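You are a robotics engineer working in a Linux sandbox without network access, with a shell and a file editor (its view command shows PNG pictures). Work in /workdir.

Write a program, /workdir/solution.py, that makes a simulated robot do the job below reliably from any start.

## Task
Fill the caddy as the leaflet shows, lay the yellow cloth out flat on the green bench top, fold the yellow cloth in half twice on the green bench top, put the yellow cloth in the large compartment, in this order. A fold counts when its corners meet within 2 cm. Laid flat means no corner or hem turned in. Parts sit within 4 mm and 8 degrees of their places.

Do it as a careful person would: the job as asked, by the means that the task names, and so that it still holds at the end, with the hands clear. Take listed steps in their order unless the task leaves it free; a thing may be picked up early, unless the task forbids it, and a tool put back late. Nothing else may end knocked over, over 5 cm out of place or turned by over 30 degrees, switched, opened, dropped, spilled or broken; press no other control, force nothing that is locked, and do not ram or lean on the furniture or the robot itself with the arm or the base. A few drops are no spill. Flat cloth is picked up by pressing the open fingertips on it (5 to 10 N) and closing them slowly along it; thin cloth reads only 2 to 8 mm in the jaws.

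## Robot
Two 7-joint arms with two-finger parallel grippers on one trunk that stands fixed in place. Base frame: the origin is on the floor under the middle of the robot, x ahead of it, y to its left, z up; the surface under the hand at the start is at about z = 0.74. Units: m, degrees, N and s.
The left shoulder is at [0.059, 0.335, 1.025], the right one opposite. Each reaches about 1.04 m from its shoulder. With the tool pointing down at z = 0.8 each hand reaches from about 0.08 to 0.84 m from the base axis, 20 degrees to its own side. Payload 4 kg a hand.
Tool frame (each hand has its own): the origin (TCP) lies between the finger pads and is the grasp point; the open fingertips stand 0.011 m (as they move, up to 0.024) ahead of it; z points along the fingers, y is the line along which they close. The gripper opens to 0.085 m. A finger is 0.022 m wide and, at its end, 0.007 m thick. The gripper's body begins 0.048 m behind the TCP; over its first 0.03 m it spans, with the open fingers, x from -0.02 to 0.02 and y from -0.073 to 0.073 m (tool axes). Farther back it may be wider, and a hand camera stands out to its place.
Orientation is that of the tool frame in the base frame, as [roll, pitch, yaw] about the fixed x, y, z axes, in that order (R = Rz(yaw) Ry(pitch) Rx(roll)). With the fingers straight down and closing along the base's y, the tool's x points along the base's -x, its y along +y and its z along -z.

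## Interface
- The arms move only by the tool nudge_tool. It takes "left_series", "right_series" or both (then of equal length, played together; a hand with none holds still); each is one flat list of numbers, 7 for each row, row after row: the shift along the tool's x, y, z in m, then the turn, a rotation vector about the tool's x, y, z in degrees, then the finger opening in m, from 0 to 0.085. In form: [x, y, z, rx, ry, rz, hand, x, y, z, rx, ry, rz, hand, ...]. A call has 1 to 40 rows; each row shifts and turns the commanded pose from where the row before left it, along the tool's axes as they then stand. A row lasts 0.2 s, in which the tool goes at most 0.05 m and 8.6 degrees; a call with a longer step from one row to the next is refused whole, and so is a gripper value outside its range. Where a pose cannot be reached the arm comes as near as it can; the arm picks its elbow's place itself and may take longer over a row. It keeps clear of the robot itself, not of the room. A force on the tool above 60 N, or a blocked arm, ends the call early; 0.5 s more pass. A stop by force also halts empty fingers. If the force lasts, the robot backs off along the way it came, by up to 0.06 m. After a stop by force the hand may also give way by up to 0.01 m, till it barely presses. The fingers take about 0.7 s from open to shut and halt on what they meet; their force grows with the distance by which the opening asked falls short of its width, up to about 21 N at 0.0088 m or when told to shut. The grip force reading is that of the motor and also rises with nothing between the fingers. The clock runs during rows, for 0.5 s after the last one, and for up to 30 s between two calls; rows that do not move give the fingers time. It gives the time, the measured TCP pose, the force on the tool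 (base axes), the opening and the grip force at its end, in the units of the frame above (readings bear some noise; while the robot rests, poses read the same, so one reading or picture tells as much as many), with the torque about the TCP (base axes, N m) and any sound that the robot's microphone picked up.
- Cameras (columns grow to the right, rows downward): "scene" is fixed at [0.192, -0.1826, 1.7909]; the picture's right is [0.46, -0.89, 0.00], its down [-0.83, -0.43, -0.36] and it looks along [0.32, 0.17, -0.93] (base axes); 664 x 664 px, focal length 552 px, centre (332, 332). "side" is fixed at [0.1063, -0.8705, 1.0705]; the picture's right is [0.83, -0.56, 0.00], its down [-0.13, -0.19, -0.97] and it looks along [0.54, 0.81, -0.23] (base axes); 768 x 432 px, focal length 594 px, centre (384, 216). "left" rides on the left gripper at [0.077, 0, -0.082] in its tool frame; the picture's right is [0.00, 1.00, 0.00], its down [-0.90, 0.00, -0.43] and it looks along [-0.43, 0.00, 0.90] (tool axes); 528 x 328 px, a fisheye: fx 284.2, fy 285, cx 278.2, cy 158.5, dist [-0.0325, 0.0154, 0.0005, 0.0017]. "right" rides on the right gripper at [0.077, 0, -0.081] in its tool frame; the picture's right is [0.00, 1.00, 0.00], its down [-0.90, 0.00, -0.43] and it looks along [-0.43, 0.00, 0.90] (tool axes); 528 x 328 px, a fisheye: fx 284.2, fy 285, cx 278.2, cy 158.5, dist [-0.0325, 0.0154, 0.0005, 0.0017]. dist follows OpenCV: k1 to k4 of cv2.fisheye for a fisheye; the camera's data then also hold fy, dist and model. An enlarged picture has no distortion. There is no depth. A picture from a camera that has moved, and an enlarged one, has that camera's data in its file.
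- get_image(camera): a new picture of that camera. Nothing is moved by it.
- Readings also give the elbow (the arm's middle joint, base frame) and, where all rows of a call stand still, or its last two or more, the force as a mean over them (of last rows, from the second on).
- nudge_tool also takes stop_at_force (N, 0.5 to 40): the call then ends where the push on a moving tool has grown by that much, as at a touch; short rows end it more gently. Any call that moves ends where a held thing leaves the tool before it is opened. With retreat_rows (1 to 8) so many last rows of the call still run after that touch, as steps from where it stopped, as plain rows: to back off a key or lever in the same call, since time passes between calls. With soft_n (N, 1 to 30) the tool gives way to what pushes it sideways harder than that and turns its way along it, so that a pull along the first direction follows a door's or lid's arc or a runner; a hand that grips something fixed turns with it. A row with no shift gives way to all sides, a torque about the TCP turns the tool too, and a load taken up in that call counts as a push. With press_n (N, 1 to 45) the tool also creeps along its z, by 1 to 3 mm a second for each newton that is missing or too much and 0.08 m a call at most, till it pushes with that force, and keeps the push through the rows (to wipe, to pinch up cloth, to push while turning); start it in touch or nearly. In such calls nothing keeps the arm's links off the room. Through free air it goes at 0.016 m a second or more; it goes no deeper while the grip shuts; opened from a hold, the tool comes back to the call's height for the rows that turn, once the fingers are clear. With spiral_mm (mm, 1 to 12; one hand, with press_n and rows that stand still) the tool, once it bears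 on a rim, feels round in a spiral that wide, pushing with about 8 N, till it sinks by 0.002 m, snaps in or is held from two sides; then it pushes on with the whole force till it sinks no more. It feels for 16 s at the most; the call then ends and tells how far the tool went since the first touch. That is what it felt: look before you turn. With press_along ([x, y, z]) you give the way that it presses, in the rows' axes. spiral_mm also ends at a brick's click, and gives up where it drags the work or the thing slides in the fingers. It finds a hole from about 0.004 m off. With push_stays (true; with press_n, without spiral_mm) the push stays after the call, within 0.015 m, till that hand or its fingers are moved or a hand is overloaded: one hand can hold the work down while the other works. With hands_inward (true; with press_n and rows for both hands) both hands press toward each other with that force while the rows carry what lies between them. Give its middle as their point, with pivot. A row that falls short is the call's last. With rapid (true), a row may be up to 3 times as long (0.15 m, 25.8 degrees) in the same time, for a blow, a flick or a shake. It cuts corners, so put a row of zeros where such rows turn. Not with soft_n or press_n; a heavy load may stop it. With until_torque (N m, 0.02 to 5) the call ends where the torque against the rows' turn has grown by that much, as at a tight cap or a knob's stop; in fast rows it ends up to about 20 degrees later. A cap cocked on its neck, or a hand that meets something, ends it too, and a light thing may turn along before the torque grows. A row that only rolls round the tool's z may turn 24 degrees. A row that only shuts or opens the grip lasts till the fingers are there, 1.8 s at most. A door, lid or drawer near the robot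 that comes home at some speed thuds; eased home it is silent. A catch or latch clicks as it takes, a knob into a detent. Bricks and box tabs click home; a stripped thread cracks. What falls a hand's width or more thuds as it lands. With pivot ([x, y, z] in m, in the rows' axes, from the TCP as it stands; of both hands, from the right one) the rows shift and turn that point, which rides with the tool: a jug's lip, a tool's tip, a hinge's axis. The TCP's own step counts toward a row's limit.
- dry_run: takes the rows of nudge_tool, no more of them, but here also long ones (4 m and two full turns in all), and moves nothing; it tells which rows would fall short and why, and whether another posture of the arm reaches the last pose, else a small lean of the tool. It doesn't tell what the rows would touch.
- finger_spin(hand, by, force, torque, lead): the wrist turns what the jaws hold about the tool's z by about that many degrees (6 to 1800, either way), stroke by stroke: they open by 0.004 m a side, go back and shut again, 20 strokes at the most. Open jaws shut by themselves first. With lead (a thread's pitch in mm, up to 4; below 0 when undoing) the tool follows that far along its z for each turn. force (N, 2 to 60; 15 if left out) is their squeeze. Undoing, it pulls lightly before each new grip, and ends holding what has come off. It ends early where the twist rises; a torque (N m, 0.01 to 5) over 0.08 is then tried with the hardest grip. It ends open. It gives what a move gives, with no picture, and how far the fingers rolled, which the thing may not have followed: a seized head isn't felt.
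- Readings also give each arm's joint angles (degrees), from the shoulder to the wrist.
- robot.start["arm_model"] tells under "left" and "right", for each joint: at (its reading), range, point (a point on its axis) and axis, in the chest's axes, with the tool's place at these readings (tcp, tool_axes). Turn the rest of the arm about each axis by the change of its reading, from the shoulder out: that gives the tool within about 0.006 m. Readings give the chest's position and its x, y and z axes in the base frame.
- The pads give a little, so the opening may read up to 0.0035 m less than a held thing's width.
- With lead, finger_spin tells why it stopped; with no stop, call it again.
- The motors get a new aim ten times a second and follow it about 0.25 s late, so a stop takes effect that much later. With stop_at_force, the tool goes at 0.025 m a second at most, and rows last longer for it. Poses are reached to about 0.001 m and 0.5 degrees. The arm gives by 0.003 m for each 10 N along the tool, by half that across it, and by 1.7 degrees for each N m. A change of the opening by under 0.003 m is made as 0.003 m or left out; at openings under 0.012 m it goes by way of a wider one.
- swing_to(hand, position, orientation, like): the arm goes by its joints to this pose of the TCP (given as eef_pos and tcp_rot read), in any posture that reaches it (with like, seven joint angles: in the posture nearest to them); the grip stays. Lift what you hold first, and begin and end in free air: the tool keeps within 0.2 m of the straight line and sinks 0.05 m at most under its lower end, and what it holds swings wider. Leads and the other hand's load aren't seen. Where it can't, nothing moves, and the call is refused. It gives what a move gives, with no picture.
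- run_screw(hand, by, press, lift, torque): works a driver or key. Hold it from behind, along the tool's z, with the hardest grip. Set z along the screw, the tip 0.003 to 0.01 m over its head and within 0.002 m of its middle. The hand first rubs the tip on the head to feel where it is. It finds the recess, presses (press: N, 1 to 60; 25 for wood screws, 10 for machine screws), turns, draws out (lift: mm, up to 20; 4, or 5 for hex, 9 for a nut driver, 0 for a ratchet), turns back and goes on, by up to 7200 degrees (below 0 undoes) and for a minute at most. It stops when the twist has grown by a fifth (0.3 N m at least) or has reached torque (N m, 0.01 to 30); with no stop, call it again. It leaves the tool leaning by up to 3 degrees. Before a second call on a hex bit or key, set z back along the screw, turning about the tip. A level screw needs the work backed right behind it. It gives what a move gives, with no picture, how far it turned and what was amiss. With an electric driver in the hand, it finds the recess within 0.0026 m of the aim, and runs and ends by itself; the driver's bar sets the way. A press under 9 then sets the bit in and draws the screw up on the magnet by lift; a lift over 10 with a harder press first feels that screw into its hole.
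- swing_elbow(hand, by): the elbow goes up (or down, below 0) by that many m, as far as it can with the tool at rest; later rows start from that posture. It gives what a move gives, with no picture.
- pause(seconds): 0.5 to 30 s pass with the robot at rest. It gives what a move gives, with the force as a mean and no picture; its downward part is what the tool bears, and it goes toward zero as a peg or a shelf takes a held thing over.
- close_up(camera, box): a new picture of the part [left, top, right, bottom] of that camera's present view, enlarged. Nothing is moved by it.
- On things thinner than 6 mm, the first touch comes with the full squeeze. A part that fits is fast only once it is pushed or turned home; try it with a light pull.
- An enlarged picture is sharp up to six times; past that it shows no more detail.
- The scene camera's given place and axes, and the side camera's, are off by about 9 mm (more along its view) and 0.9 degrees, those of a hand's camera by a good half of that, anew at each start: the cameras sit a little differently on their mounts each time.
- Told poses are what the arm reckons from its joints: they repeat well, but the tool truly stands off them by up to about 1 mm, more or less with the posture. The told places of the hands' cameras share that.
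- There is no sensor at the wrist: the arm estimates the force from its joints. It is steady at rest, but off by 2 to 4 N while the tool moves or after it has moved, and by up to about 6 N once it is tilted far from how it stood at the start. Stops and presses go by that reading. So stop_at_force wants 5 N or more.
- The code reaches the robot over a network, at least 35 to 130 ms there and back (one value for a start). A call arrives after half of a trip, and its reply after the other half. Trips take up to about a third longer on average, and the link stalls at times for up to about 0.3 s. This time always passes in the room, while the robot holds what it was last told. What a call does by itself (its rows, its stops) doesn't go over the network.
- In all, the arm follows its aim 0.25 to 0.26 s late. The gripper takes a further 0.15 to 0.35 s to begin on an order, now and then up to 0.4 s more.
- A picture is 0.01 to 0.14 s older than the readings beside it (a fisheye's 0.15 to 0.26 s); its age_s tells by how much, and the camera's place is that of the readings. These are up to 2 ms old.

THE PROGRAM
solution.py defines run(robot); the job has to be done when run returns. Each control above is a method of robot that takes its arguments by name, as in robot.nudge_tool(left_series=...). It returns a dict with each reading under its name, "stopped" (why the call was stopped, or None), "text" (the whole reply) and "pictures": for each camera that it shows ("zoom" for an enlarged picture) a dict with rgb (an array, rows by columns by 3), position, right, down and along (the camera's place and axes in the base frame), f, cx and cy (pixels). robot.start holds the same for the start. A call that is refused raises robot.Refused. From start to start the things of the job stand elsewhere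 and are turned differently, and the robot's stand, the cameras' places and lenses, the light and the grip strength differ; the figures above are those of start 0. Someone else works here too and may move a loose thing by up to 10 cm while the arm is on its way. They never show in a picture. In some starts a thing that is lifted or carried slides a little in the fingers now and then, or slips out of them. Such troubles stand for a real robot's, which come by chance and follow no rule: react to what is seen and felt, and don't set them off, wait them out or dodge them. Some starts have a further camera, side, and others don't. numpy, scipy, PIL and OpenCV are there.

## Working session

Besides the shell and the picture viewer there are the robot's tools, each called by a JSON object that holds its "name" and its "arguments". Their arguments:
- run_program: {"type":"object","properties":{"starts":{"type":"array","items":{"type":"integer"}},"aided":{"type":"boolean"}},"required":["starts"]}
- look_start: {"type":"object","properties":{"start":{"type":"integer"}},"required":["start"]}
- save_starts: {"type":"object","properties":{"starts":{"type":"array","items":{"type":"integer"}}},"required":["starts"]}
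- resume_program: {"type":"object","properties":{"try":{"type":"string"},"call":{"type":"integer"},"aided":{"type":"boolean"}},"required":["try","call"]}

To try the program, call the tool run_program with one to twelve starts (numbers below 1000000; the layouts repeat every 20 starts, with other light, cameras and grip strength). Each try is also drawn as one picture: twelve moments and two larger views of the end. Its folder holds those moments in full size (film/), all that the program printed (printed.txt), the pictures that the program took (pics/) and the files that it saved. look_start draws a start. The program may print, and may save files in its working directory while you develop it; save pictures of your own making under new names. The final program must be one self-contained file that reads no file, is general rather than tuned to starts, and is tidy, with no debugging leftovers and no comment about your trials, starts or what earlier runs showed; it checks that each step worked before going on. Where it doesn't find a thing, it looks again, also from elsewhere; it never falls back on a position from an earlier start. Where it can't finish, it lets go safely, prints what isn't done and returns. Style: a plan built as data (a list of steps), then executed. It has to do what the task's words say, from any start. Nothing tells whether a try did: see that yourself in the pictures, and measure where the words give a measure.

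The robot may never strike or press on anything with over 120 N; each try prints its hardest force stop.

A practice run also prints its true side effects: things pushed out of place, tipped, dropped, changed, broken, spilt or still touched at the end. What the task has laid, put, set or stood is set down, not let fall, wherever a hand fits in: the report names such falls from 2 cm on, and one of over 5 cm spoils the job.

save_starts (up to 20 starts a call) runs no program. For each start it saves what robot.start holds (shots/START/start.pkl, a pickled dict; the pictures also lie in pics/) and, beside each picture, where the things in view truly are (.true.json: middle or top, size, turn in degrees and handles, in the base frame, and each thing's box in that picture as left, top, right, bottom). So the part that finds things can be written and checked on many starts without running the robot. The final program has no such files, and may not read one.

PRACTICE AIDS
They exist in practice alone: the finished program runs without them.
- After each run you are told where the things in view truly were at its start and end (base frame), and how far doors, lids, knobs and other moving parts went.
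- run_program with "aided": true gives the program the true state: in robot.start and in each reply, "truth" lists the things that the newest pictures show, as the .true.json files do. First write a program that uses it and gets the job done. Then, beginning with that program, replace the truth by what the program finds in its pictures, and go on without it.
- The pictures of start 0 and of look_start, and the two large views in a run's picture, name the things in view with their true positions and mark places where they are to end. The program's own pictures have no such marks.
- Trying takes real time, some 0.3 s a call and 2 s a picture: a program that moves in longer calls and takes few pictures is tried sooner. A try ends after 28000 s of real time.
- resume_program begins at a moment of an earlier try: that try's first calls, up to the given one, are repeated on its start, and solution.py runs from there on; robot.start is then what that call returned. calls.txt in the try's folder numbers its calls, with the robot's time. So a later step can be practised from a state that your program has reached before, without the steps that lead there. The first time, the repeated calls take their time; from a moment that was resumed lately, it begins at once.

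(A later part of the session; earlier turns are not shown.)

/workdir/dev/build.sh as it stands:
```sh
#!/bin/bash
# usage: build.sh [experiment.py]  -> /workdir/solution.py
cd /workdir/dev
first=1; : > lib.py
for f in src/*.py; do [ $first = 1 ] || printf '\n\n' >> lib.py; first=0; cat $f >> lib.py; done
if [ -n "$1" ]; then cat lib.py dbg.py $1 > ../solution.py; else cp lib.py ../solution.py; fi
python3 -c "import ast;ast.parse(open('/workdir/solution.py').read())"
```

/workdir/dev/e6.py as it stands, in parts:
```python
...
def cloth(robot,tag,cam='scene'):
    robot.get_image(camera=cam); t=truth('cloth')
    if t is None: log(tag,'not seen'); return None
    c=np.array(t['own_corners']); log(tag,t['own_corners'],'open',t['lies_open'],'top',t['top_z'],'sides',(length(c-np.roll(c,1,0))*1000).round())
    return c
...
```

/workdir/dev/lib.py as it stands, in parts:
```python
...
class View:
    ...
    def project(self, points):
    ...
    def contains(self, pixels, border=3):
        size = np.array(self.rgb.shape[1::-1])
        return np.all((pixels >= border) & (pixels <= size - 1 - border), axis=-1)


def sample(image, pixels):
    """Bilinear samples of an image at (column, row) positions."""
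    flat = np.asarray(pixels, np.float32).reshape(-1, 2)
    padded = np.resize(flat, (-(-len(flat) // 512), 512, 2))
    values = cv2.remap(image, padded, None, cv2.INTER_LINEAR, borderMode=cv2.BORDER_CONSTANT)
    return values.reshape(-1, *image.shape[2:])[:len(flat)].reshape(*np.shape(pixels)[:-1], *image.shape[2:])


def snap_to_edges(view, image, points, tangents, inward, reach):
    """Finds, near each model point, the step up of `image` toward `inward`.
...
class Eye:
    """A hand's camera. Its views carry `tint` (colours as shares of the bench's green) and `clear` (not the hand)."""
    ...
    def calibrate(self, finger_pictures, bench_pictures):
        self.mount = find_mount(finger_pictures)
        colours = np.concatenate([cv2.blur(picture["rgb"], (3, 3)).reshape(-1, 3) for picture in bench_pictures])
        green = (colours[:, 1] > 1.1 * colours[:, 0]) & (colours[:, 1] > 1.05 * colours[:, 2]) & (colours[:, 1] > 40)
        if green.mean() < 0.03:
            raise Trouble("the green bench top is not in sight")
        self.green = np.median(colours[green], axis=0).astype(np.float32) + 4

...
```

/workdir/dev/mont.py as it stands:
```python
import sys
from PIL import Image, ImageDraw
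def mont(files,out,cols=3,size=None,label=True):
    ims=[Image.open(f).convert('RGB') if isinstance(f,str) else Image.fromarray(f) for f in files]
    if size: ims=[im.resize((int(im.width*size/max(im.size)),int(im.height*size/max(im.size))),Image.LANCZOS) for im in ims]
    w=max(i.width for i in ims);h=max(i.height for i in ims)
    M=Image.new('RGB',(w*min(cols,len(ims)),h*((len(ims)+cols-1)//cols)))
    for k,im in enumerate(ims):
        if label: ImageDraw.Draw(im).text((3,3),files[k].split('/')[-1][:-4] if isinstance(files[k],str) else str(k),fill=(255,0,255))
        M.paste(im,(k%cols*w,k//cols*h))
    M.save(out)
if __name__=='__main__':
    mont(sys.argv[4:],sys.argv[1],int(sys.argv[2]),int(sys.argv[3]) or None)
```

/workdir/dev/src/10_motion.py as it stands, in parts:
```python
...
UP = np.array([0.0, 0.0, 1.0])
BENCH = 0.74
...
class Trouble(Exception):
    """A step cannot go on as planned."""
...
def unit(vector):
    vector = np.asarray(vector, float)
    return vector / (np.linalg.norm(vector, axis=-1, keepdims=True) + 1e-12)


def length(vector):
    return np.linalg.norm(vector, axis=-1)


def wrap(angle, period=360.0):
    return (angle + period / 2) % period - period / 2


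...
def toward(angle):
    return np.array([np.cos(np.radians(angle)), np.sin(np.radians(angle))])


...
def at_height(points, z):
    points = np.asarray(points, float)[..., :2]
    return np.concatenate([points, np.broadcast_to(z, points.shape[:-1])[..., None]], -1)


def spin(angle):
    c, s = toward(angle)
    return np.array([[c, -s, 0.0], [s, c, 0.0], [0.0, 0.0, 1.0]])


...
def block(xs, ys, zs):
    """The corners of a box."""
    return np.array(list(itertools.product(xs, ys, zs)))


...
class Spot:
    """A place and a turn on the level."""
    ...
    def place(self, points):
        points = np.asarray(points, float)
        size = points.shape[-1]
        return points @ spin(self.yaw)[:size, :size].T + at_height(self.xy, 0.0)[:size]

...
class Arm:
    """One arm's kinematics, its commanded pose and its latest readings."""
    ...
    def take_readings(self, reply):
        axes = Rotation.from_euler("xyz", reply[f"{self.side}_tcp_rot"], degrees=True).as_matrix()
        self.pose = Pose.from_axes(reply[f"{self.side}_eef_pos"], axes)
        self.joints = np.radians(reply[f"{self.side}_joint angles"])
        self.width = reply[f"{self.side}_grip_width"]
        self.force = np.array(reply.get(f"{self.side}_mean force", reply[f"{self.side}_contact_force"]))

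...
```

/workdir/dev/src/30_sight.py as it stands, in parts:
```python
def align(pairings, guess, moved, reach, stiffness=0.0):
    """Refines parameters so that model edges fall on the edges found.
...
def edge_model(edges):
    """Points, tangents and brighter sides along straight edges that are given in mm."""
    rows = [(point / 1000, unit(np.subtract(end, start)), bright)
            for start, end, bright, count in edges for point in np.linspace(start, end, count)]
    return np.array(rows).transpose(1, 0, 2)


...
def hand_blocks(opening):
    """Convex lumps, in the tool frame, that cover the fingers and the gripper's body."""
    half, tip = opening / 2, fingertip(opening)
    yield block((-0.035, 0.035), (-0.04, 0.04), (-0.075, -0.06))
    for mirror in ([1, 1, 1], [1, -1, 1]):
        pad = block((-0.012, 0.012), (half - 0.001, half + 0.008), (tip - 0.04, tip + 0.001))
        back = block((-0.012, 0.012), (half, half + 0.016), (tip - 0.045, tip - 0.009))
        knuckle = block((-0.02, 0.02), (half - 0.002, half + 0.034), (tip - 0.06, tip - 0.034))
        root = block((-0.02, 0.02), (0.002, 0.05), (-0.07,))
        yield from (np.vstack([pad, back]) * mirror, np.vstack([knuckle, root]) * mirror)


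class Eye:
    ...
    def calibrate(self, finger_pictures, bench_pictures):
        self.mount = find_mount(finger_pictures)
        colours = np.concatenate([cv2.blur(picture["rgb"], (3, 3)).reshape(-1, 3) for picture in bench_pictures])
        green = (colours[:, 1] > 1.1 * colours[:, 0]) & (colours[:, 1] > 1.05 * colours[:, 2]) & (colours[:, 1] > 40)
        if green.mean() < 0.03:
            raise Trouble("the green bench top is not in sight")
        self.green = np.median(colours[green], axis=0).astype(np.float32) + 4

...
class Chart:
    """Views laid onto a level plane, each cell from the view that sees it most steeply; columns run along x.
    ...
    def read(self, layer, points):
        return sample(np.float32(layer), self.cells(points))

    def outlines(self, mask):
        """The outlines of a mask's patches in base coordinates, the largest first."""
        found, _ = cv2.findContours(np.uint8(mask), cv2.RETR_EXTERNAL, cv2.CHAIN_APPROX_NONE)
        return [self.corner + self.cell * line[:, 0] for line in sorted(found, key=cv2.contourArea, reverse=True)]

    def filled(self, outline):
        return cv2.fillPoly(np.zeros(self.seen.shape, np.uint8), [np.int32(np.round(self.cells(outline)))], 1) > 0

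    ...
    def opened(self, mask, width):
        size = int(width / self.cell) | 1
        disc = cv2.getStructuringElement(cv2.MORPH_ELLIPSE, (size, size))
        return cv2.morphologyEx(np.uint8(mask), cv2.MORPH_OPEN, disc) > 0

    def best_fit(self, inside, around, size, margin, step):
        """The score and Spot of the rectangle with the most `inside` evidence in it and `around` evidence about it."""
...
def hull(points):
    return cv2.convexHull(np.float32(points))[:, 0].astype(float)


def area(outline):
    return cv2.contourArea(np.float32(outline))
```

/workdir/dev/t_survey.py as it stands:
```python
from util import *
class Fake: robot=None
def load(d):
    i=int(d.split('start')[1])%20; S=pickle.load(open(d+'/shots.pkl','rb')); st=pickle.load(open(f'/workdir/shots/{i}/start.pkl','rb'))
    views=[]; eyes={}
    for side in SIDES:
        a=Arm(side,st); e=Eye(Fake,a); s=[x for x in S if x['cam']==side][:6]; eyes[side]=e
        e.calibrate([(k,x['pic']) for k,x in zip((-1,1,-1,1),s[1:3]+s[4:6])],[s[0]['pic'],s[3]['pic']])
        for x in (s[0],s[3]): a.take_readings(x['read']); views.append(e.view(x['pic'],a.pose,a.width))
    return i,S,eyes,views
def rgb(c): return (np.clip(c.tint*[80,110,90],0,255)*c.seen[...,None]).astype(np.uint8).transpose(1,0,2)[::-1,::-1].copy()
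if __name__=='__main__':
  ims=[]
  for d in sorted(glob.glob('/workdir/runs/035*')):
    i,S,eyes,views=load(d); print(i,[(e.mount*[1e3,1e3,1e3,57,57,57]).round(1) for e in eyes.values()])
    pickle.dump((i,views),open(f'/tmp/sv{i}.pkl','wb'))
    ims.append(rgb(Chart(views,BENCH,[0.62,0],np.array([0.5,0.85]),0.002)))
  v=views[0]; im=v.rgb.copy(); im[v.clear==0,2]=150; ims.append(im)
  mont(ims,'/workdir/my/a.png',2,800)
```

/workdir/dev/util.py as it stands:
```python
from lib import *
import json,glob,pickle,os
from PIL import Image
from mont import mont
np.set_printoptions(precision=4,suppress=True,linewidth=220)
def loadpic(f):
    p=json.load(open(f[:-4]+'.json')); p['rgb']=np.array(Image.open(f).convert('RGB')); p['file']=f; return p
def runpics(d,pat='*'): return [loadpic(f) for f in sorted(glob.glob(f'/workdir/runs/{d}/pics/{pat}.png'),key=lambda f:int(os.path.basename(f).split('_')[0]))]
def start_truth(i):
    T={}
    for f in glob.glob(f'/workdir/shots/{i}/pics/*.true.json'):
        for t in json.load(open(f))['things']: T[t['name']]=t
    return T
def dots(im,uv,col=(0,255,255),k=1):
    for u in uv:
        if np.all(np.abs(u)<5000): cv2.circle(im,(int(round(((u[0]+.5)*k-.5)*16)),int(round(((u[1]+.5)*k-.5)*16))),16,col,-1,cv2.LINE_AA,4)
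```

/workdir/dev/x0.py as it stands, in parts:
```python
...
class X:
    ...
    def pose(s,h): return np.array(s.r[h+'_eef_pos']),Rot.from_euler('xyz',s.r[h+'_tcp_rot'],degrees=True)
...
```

View /workdir/my/a.png

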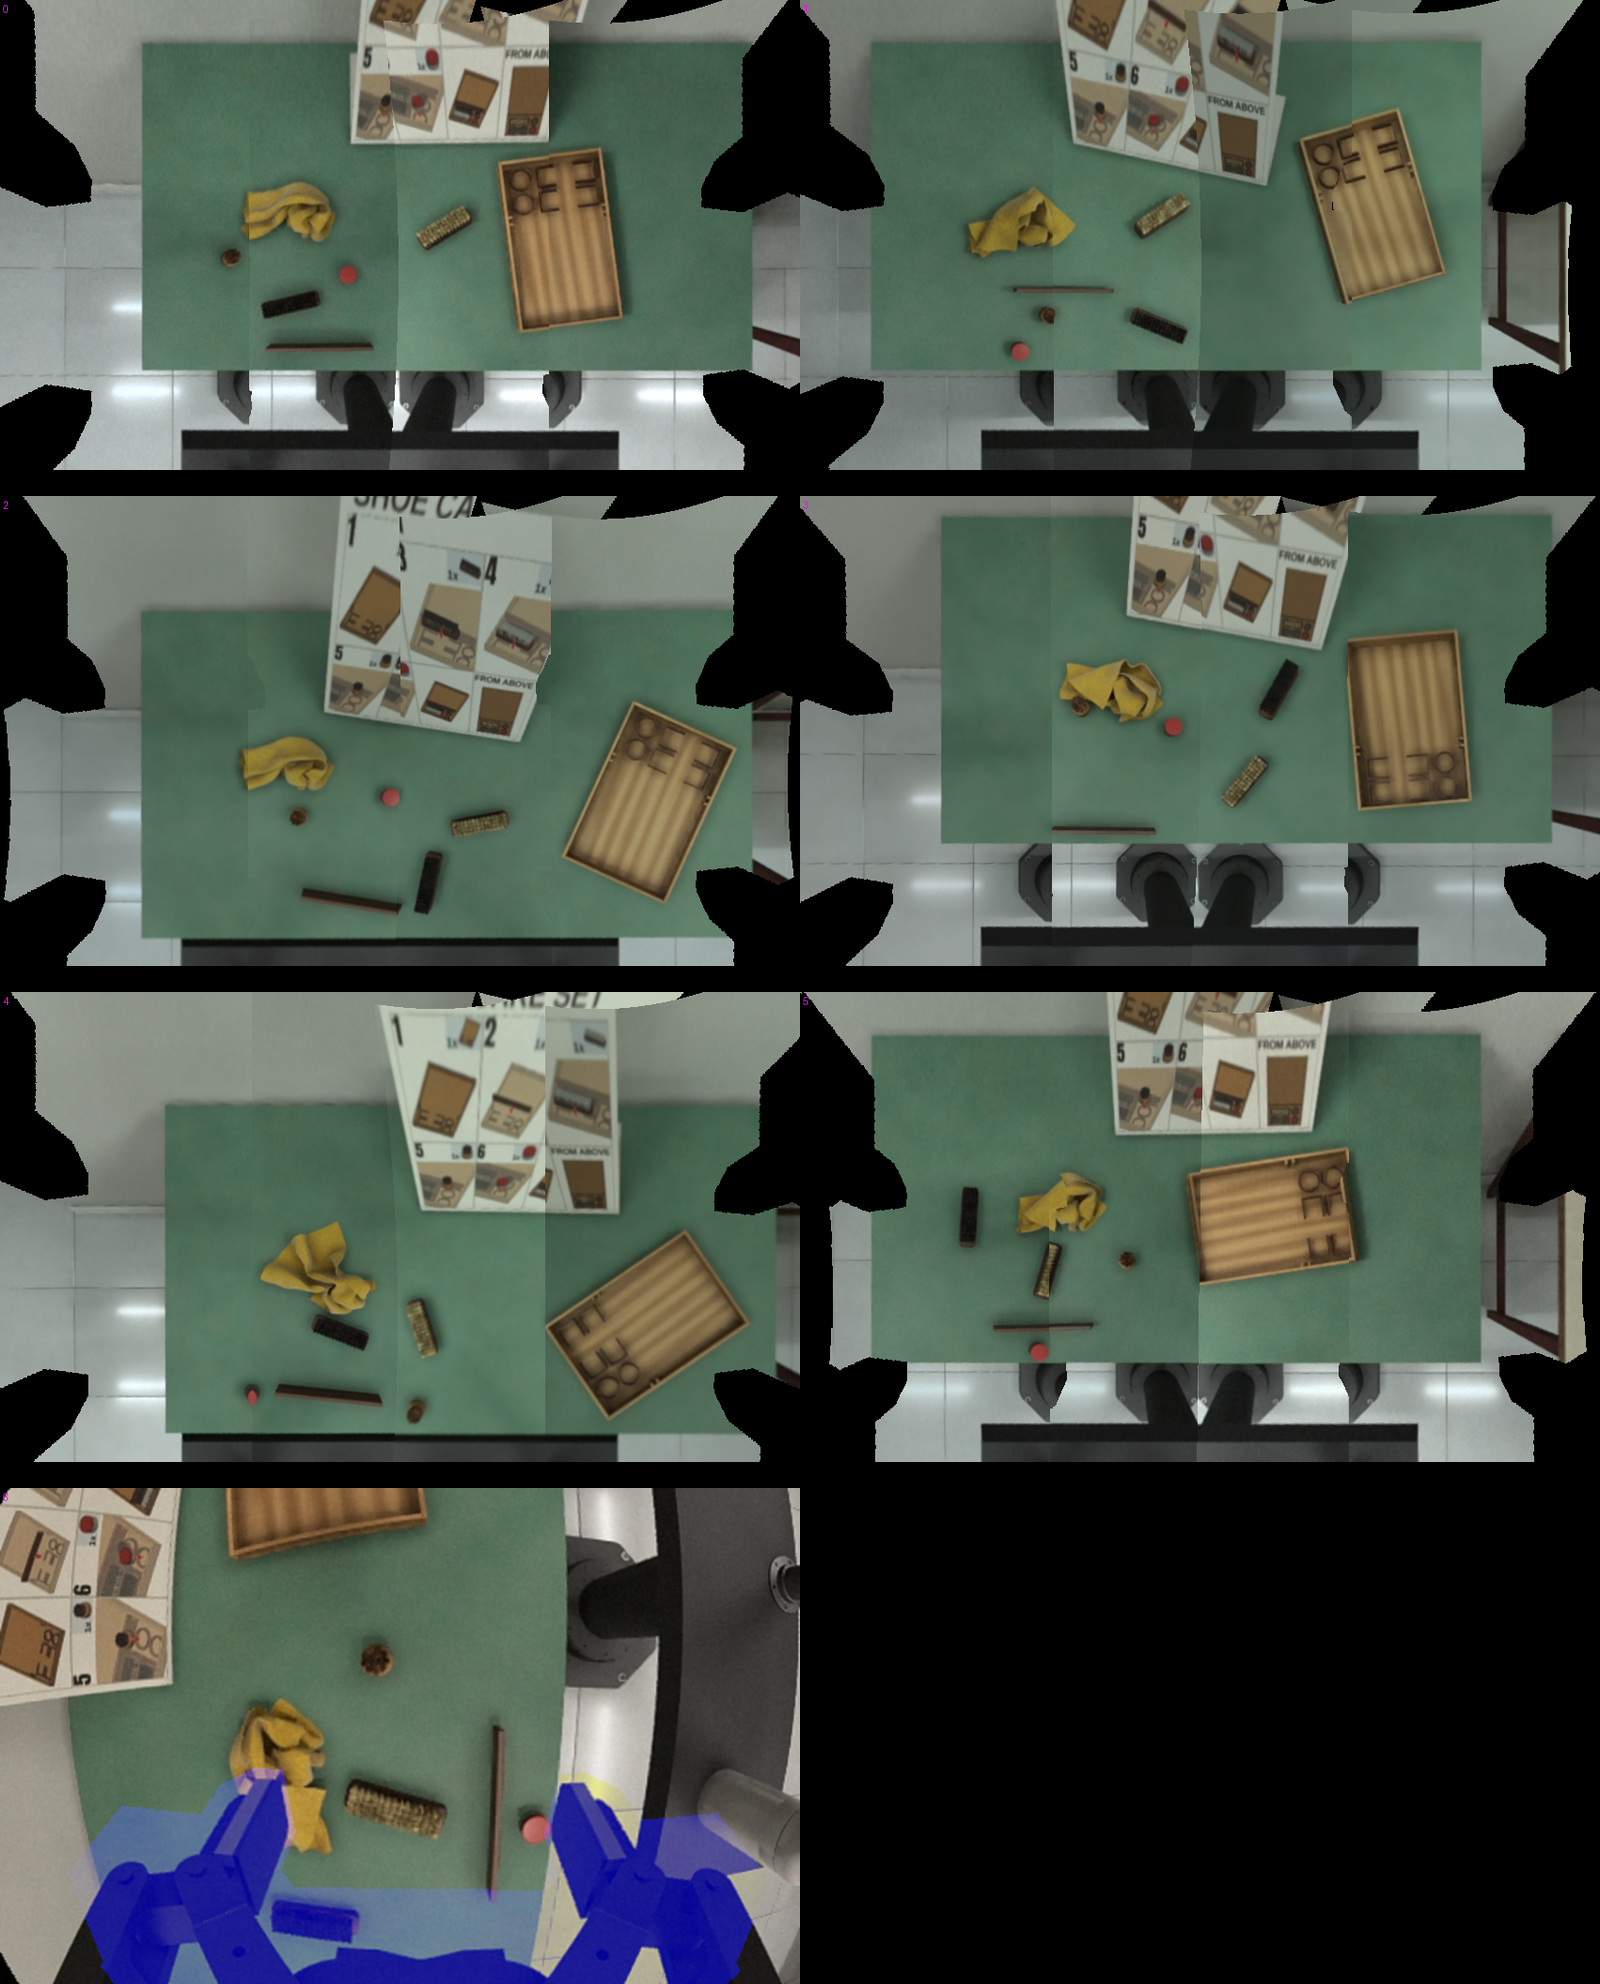

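```bash
cd /workdir/dev; python3 - <<'EOF'
s=open('src/30_sight.py').read()
s=s.replace("yield block((-0.035, 0.035), (-0.04, 0.04), (-0.075, -0.06))","yield block((-0.032, 0.032), (-0.04, 0.04), (-0.075, -0.067))")
s=s.replace("knuckle = block((-0.02, 0.02), (half - 0.002, half + 0.034), (tip - 0.06, tip - 0.034))","knuckle = block((-0.015, 0.015), (half - 0.002, half + 0.034), (tip - 0.06, tip - 0.038))")
open('src/30_sight.py','w').write(s)
EOF
cat > src/40_things.py <<'EOF'
# ---------------------------------------------------------------- the things of the job

def likeness(chart, colour, blur=0.0025):
    """How like a colour (red, blue, light) each cell is, from 0 to 1."""
    tones = np.dstack(chart.tones(blur / chart.cell))
    return np.exp(-0.5 * np.sum(((tones - colour) / (0.15, 0.11, 0.5)) ** 2, -1)) * chart.seen


def is_green(chart):
    return chart.seen & (chart.red < 0.13) & (np.abs(chart.blue) < 0.13)


def is_yellow(chart):
    """The cloth: deep yellow, with the paler sheen that borders on it."""
    deep = chart.opened(chart.seen & (chart.blue < -0.5) & (chart.red > 0.2), 0.005)
    return (chart.gaps(deep) < 0.008) & chart.seen & (chart.red > 0.2) & (chart.blue < -0.27) if deep.any() else deep


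CADDY_SIZE = (0.22774, 0.34374)
CADDY_WALL = 0.00574
CADDY_FLOOR = BENCH + 0.006
CADDY_TOP = BENCH + 0.030
CADDY_WOOD = (0.51, -0.19, -0.1)
COMPARTMENT = (np.array([0.0, 0.0585]), (0.212, 0.210))


def wall_edges(inset):
    """The top edges of the caddy's walls, outer (inset 0) or inner, with the side on which the wall's top lies."""
    x, y = np.multiply(CADDY_SIZE, 500) - inset * 1000
    z, turn = CADDY_TOP * 1000, 1 if inset else -1
    return edge_model([edge for s in (1, -1) for edge in (
        ((s * x, 10 - y, z), (s * x, y - 10, z), (s * turn, 0, 0), 40),
        ((10 - x, s * y, z), (x - 10, s * y, z), (0, s * turn, 0), 26))])


def spot_of(x):
    return Spot(x[:2], np.degrees(x[2]))


def fit_caddy(views, spot, reaches=(12, 6, 3, 2)):
    """The caddy's place from the edges of its walls' tops, or None if they are not there."""
    x = np.array([*spot.xy, np.radians(spot.yaw)])
    for reach in reaches:
        model = wall_edges(0.0) if reach > 5 else np.hstack([wall_edges(0.0), wall_edges(CADDY_WALL)])
        spot, pairings = spot_of(x), []
        for view in views:
            image = view.tint[..., 0] - (view.tint[..., 1] if reach > 5 else 0)
            tangents, inward = model[1:] @ spin(spot.yaw).T
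            pixels, normals, steps = snap_to_edges(view, image, spot.place(model[0]), tangents, inward, reach)
            good = (steps > 0.04) & (sample(view.clear, pixels) > 0.99)
            pairings.append((view, model[0][good], pixels[good], normals[good], 1.0))
        x, misses = align(pairings, x, lambda x, view, points: view.project(spot_of(x).place(points)), reach)
    return spot_of(x) if np.sum(misses < 1.0) > max(60, 0.5 * len(misses)) else None


def find_caddy(views, centre, reach, leaflet):
    """The caddy's Spot, turned so that its pockets lie toward -y, or None."""
    chart = Chart(views, CADDY_TOP, centre, reach, 0.003)
    wood = likeness(chart, CADDY_WOOD) * (leaflet.gap(chart.points) > 0)
    score, spot = chart.best_fit(wood, is_green(chart), CADDY_SIZE, (0.004, 0.025), 3)
    spot = fit_caddy(views, spot, (8, 6, 3, 2)) if score > 1.0 else None
    if spot is None:
        return None
    floor = Chart(views, CADDY_FLOOR, spot.xy, 0.21, 0.001)
    lines = cv2.GaussianBlur(floor.light, (0, 0), 4) - floor.light
    half = block(np.arange(-0.08, 0.081, 0.002), np.arange(-0.15, -0.07, 0.002), [0.0])
    ends = [replace(spot, yaw=spot.yaw + turn) for turn in (0, 180)]
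    return max(ends, key=lambda end: np.abs(floor.read(lines, end.place(half))).mean())


def rounded(size, radius, z):
    """Points round a rectangle with rounded corners, at a height."""
    rays = np.array([toward(angle) for angle in np.arange(7.5, 360, 15)])
    return at_height(np.sign(rays) * (np.asarray(size) / 2 - radius) + radius * rays, z)


@dataclass(frozen=True, eq=False)
class Part:
    """A part as the leaflet shows it. Its outline is that of a `body` with clean edges and of rough `bristles`."""
    name: str
    size: tuple
    colour: tuple
    seat: tuple             # x, y and turn of its place in the caddy
    rim: float              # height of what it has to go between
    tips: float             # height of the fingertips above its foot when it is held
    gauge: float            # the opening when it is held
    body: tuple             # length, width, corner radius, lower and upper height
    bristles: tuple = ()

    @property
    def round(self):
        return self.size[0] == self.size[1]

    @property
    def shape(self):
        """Points of its convex outline, and the weight that each deserves in a fit."""
        solids = [(solid, weight) for solid, weight in ((self.body, 1.0), (self.bristles, 0.15)) if solid]
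        rings = [(rounded(solid[:2], solid[2], z), weight) for solid, weight in solids for z in solid[3:]]
        return np.vstack([ring for ring, _ in rings]), np.repeat([weight for _, weight in rings], 24)

    def seat_in(self, caddy):
        return Spot(caddy.place(self.seat[:2]), caddy.yaw + self.seat[2])


DIVIDER = Part("divider", (0.214, 0.008, 0.036), (0.46, -0.01, -0.6), (0.0, -0.052, 0), 0.024, 0.016, 0.008,
               (0.214, 0.008, 0.001, 0.001, 0.0355))
CREAM_BRUSH = Part("cream brush", (0.12, 0.035, 0.038), (0.41, -0.2, -0.4), (-0.030, -0.089, 0), 0.008, 0.026, 0.031,
                   (0.12, 0.035, 0.009, 0.002, 0.013), (0.112, 0.033, 0.003, 0.037))
BLACK_BRUSH = replace(CREAM_BRUSH, name="black brush", colour=(0.39, 0.06, -1.6), seat=(-0.030, -0.140, 0))
DAUBER = Part("dauber", (0.036, 0.036, 0.036), (0.58, -0.21, -0.87), (0.068, -0.089, 90), 0.008, 0.022, 0.031,
              (0.036, 0.036, 0.018, 0.002, 0.012), (0.031, 0.031, 0.0155, 0.035))
TIN = Part("red tin", (0.036, 0.036, 0.024), (0.98, 0.1, -0.47), (0.068, -0.140, 90), 0.008, 0.012, 0.0355,
           (0.036, 0.036, 0.018, 0.012, 0.0235))
PARTS = (DIVIDER, CREAM_BRUSH, BLACK_BRUSH, DAUBER, TIN)


def silhouette(view, points, weights, placed):
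    """Samples along a convex shape's outline in a view: points, placed tangents and weights."""
    pixels = view.project(placed)
    ring = cv2.convexHull(np.float32(pixels), returnPoints=False).ravel()
    rows = []
    for a, b in zip(ring, np.roll(ring, -1)):
        count = int(np.ceil(length(pixels[a] - pixels[b]) / 6))
        rows += [[*(points[a] + share * (points[b] - points[a])), *unit(placed[b] - placed[a]), min(weights[[a, b]])]
                 for share in (np.arange(count) + 0.5) / count]
    rows = np.array(rows)
    return rows[:, :3], rows[:, 3:6], rows[:, 6]


def fit_outline(view, part, guess, place, reaches, stiffness=0.0):
    """Fits `place(x, points)` of a part to its outline against the green bench; returns x and the share that fits."""
    image, x = 0.7 * view.tint[..., 0] - view.tint[..., 1], np.array(guess, float)
    shape, trust = part.shape
    for reach in reaches:
        points, tangents, weights = silhouette(view, shape, trust, place(x, shape))
        placed = place(x, points)
        inward = np.cross(tangents, placed - view.origin)
        inward = unit(inward * np.sum(inward * (place(x, shape).mean(0) - placed), -1)[:, None])
        pixels, normals, steps = snap_to_edges(view, image, placed, tangents, inward, reach)
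        seen = (sample(view.clear, view.project(placed)) > 0.99) & view.contains(view.project(placed))
        good = seen & (steps > 0.012)
        if good.sum() < 6:
            return x, 0.0
        pairing = (view, points[good], pixels[good], normals[good], weights[good] if reach < 8 else 1.0)
        x, misses = align([pairing], x, lambda x, view, points: view.project(place(x, points)), reach, stiffness)
    return x, np.sum(misses < 1.5) / seen.sum()


def fit_part(view, part, spot, reaches=(14, 8, 4, 3)):
    """The Spot of a part that stands on the bench near a guess, and the share of its outline that fits."""
    x, share = fit_outline(view, part, [*spot.xy, np.radians(spot.yaw)],
                           lambda x, points: spot_of(x).place(points) + BENCH * UP, reaches, (0, 0, 1.0))
    return spot_of(x), share


class Patch:
    """A flat outline on the bench, which may be empty."""

    def __init__(self, chart, mask):
        self.chart, self.gaps = chart, chart.gaps(mask) - 1.0

    def gap(self, points):
        return self.chart.read(self.gaps, points) + 1.0


class Bench:
    """What is known of the bench top and of the things on it."""

    CENTRE, REACH = np.array([0.62, 0.0]), np.array([0.5, 0.85])

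    def __init__(self, views):
        chart = Chart(views, BENCH, self.CENTRE, self.REACH, 0.002)
        greens = chart.outlines(chart.opened(is_green(chart), 0.012))
        if not greens or area(greens[0]) < 0.2:
            raise Trouble("the green bench top is not in sight")
        centre, self.size, yaw = cv2.minAreaRect(np.float32(np.vstack([g for g in greens if area(g) > 0.02])))
        self.top = Spot(np.array(centre), yaw)
        white = (chart.red > 0.15) & (chart.red < 0.45) & (chart.blue > 0.0) & (chart.light > -0.35)
        sheets = [line for line in chart.outlines(chart.opened(white & (self.inset(chart.points) > 0.015), 0.007))
                  if area(line) > 0.002]
        self.leaflet = Patch(chart, chart.filled(hull(np.vstack(sheets))) if sheets else np.zeros_like(white))
        self.caddy, self.cloth, self.spots = None, None, {}
        self.update(views, PARTS)

    def update(self, views, parts):
        """Finds the caddy, the cloth and these parts anew in views of the whole bench."""
        self.caddy = find_caddy(views, self.CENTRE, self.REACH, self.leaflet) if self.caddy is None else (
            fit_caddy(views, self.caddy, (8, 6, 3, 2)) or find_caddy(views, self.CENTRE, self.REACH, self.leaflet))
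        if self.caddy is None:
            raise Trouble("the caddy is not in sight")
        chart = Chart(views, BENCH + 0.01, self.CENTRE, self.REACH, 0.002)
        self.cloth = Patch(chart, is_yellow(chart) & self.open_top(chart.points))
        self.spots = {}
        for part in parts:
            spot = self.search(views, part, self.CENTRE, self.REACH, 0.002)
            if spot is not None:
                self.spots[part] = spot

    def inset(self, points):
        """How far points lie within the bench's edges."""
        return -self.top.gap(points, self.size)

    def open_top(self, points):
        return (self.inset(points) > 0) & (self.leaflet.gap(points) > 0.004) & (self.caddy.gap(points, CADDY_SIZE) > 0)

    def room(self, points, but=None):
        """The distance from points to the nearest thing, leaving out one part or the cloth."""
        gaps = [self.leaflet.gap(points), self.caddy.gap(points, CADDY_SIZE)]
        gaps += [spot.gap(points, part.size) for part, spot in self.spots.items() if part is not but]
        return np.min(gaps + ([] if but is self.cloth else [self.cloth.gap(points)]), axis=0)

    def search(self, views, part, centre, reach, cell):
        """The Spot on the open bench top that looks most like a part, or None."""
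        chart = Chart(views, BENCH + part.size[2] - 0.004, centre, reach, cell)
        like = likeness(chart, part.colour, 0.0025 if part.bristles else 0.001)
        like *= (self.inset(chart.points) > -0.02) & (self.leaflet.gap(chart.points) > 0) & ~is_yellow(chart)
        like *= self.caddy.gap(chart.points, CADDY_SIZE) > 0.002
        foreign = np.float32(~is_green(chart) & ~is_yellow(chart) & (self.inset(chart.points) > 0))
        core = np.maximum(np.subtract(part.size[:2], 0.01), 0.006)
        step = 180 if part.round else 2 if part is DIVIDER else 6
        score, spot = chart.best_fit(like, -0.6 * np.maximum(like, 0.7 * foreign), core, (0.014, 0.026), step)
        self.score = score
        return spot if score > 0.3 else None
EOF
./build.sh; cat > t2.py <<'EOF'
from util import *
import time
NM={'divider':'divider','cream brush':'cream shoe brush','black brush':'black shoe brush','dauber':'round dauber','red tin':'red wax tin'}
for f in sorted(glob.glob('/tmp/sv*.pkl')):
    i,views=pickle.load(open(f,'rb')); T=start_truth(i); t0=time.time(); b=Bench(views); c=T['wooden caddy']
    print(i,'t%.1f'%(time.time()-t0),b.top.xy,np.round(b.size,3),round(b.top.yaw,1),'caddy',((b.caddy.xy-c['centre'][:2])*1000).round(1),round(wrap(b.caddy.yaw-c['yaw']),1),end=' | ')
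    for p in PARTS:
        s=b.search(views,p,b.CENTRE,b.REACH,.002); t=T[NM[p.name]]
        print(p.name[:3],'%.2f'%b.score,s and (round(length(s.xy-t['centre'][:2])*1000),0 if p.round else round(wrap(s.yaw-t['yaw'],180))),end=' ')
    print()
EOF
python3 t2.py
```

```text
0 t11.5 [ 0.6784 -0.101 ] [0.702 1.298] 0.1 caddy [-0.4 -0.1] 0.3 | div 0.77 (5, -1) cre 0.84 (5, -2) bla 0.76 (5, -2) dau 0.73 (3, 0) red 0.32 (4, 0) 
10 t13.3 [0.681 0.051] [1.298 0.706] 90.0 caddy [0.8 1.3] -0.1 | div 0.84 (6, 1) cre 0.81 (1, 2) bla 0.82 (6, -2) dau 0.78 (6, 0) red 0.84 (2, 0) 
11 t13.3 [ 0.5245 -0.1004] [0.704 1.3  ] 0.2 caddy [-1.5  0.4] 0.4 | div 0.78 (2, 1) cre 0.90 (1, 1) bla 0.84 (6, 0) dau 0.80 (3, 0) red 0.82 (1, 0) 
15 t12.0 [ 0.7298 -0.0998] [0.702 1.3  ] 0.3 caddy [0.  1.3] -0.1 | div 0.67 (4, -1) cre 0.88 (1, -2) bla 0.84 (5, -1) dau 0.81 (5, 0) red 0.40 (4, 0) 
5 t14.8 [ 0.525 -0.151] [1.302 0.706] 90.0 caddy [-1.5  0.6] 0.4 | div 0.80 (2, 0) cre 0.83 (4, 0) bla 0.79 (5, 3) dau 0.83 (10, 0) red 0.80 (1, 0) 
7 t14.7 [0.678 0.05 ] [1.296 0.704] 90.0 caddy [-1.2  2.1] -0.2 | div 0.72 (1, 1) cre 0.86 (2, -2) bla 0.79 (4, -3) dau 0.72 (2, 0) red 0.43 (6, 0) 
```

```bash
cd /workdir/dev; python3 - <<'EOF'
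s=open('src/40_things.py').read()
s=s.replace('''    tones = np.dstack(chart.tones(blur / chart.cell))
''','''    tones = np.minimum(np.dstack(chart.tones(blur / chart.cell)), (0.85, 1.0, 1.0))
''').replace("(0.98, 0.1, -0.47)","(0.85, 0.1, -0.4)")
s=s.replace('''    CENTRE, REACH = np.array([0.62, 0.0]), np.array([0.5, 0.85])

''','').replace("chart = Chart(views, BENCH, self.CENTRE, self.REACH, 0.002)","chart = Chart(views, BENCH, (0.62, 0.0), np.array([0.55, 0.9]), 0.003)")
s=s.replace('''        self.top = Spot(np.array(centre), yaw)
''','''        self.top = Spot(np.array(centre), yaw)
        self.reach = np.abs(spin(yaw)[:2, :2]) @ self.size / 2 + 0.02
''').replace("self.CENTRE, self.REACH","self.top.xy, self.reach").replace("2 if part is DIVIDER else 6","3 if part is DIVIDER else 10")
s=s.replace("spot = self.search(views, part, self.top.xy, self.reach, 0.002)","spot = self.search(views, part, self.top.xy, self.reach, 0.0025)")
s=s.replace("chart = Chart(views, BENCH + 0.01, self.top.xy, self.reach, 0.002)","chart = Chart(views, BENCH + 0.01, self.top.xy, self.reach, 0.0025)")
s=s.replace("CADDY_TOP, centre, reach, 0.003)","CADDY_TOP, centre, reach, 0.004)")
open('src/40_things.py','w').write(s)
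EOF
./build.sh; sed -i 's/b.CENTRE,b.REACH,.002/b.top.xy,b.reach,.0025/' t2.py; python3 t2.py; cat > t3.py <<'EOF'
from util import *
from t_survey import Fake
NM={'divider':DIVIDER,'cream shoe brush':CREAM_BRUSH,'black shoe brush':BLACK_BRUSH,'round dauber':DAUBER,'red wax tin':TIN}
ims=[]
for i in (1,7,16):
    S=pickle.load(open(f'/workdir/runs/006_start{i}/shots.pkl','rb')); st=pickle.load(open(f'/workdir/shots/{i}/start.pkl','rb'))
    a=Arm('left',st); e=Eye(Fake,a); S=[s for s in S if s['cam']=='left']
    e.calibrate([(-1,S[0]['pic']),(1,S[1]['pic'])],[s['pic'] for s in S[-6:]])
    for s in S:
        k,n=s['tag'][:4],s['tag'][5:]
        if n not in NM: continue
        p=NM[n]; a.take_readings(s['read']); v=e.view(s['pic'],a.pose,a.width); t=[t for t in s['truth'] if t['name']==n][0]
        z=t['centre'][2]-p.size[2]/2; c=np.array(t['centre'][:2])
        if k=='over': z=BENCH
        place=lambda x,P: spot_of(x).place(P)+z*UP
        x,sh=fit_outline(v,p,[*(c+[.003,-.003]),np.radians(t['yaw']+2)],place,(14,8,4,3),(0,0,1.))
        print(i,s['tag'],round(z,4),((x[:2]-c)@spin(a.pose.heading)[:2,:2]*1000).round(1),round(wrap(np.degrees(x[2])-t['yaw']),1),round(sh,2))
        if i==7 or (i==1 and p is TIN):
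            im=v.rgb.copy(); P,_,w=silhouette(v,*p.shape,place(x,p.shape[0])); dots(im,v.project(place(x,P))[w>.5]); dots(im,v.project(place(x,P))[w<.5],(255,0,255)); ims.append(im[:,130:400])
mont(ims,'/workdir/my/a.png',6,None)
EOF
python3 t3.py
```

```text
0 t3.8 [ 0.678  -0.1016] [0.701 1.297] 0.1 caddy [-0.4 -0.1] 0.3 | div 0.74 (4, -1) cre 0.84 (4, -2) bla 0.75 (5, -4) dau 0.71 (4, 0) red 0.82 (2, 0) 
10 t4.2 [0.6805 0.0525] [1.299 0.705] 90.0 caddy [0.8 1.3] -0.1 | div 0.82 (6, 1) cre 0.81 (3, -4) bla 0.81 (7, 2) dau 0.74 (7, 0) red 0.93 (2, 0) 
11 t4.8 [ 0.5244 -0.1004] [0.704 1.3  ] 0.2 caddy [-1.5  0.4] 0.4 | div 0.80 (6, 0) cre 0.90 (1, -1) bla 0.83 (4, 2) dau 0.75 (4, 0) red 0.93 (1, 0) 
15 t4.3 [ 0.733  -0.1005] [1.299 0.702] 90.0 caddy [0.  1.3] -0.1 | div 0.66 (3, 1) cre 0.89 (1, 0) bla 0.84 (5, -1) dau 0.78 (8, 0) red 0.85 (0, 0) 
5 t4.2 [ 0.5245 -0.1515] [1.299 0.705] 90.0 caddy [-1.5  0.6] 0.4 | div 0.80 (6, 0) cre 0.83 (4, 2) bla 0.80 (6, 1) dau 0.79 (9, 0) red 0.95 (2, 0) 
7 t3.7 [0.6764 0.0504] [0.705 1.296] 0.2 caddy [-1.2  2.1] -0.2 | div 0.73 (5, 2) cre 0.86 (2, -4) bla 0.81 (4, 3) dau 0.67 (2, 0) red 0.82 (2, 0) Traceback (most recent call last):
  File "/workdir/dev/t3.py", line 16, in <module>
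    x,sh=fit_outline(v,p,[*(c+[.003,-.003]),np.radians(t['yaw']+2)],place,(14,8,4,3),(0,0,1.))
         ~~~~~~~~~~~^^^^^^^^^^^^^^^^^^^^^^^^^^^^^^^^^^^^^^^^^^^^^^^^^^^^^^^^^^^^^^^^^^^^^^^^^^
  File "/workdir/dev/lib.py", line 803, in fit_outline
    x, misses = align([pairing], x, lambda x, view, points: view.project(place(x, points)), reach, stiffness)
                ~~~~~^^^^^^^^^^^^^^^^^^^^^^^^^^^^^^^^^^^^^^^^^^^^^^^^^^^^^^^^^^^^^^^^^^^^^^^^^^^^^^^^^^^^^^^^
  File "/workdir/dev/lib.py", line 482, in align
    result = least_squares(lambda x: np.concatenate([misses(x), (x - guess) * (stiffness + 1e-3)]), guess,
                           loss="cauchy", f_scale=max(0.4, reach / 6), x_scale=0.01, max_nfev=15)
    return func(*args, **kwargs)
    vector_fun = VectorFunction(
        fun_wrapped,
    ...<6 lines>...
        workers=workers
    )
    self._update_fun()
    ~~~~~~~~~~~~~~~~^^
    self.f = self.fun_wrapped(xp_copy(self.x))
             ~~~~~~~~~~~~~~~~^^^^^^^^^^^^^^^^^
    return np.atleast_1d(self.fun(x))
                         ~~~~~~~~^^^
    return self.f(x, *self.args, **self.kwargs)
           ~~~~~~^^^^^^^^^^^^^^^^^^^^^^^^^^^^^^
  File "/workdir/dev/lib.py", line 482, in <lambda>
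    result = least_squares(lambda x: np.concatenate([misses(x), (x - guess) * (stiffness + 1e-3)]), guess,
                                                                               ~~~~~~~~~~^~~~~~
TypeError: can only concatenate tuple (not "float") to tuple
```

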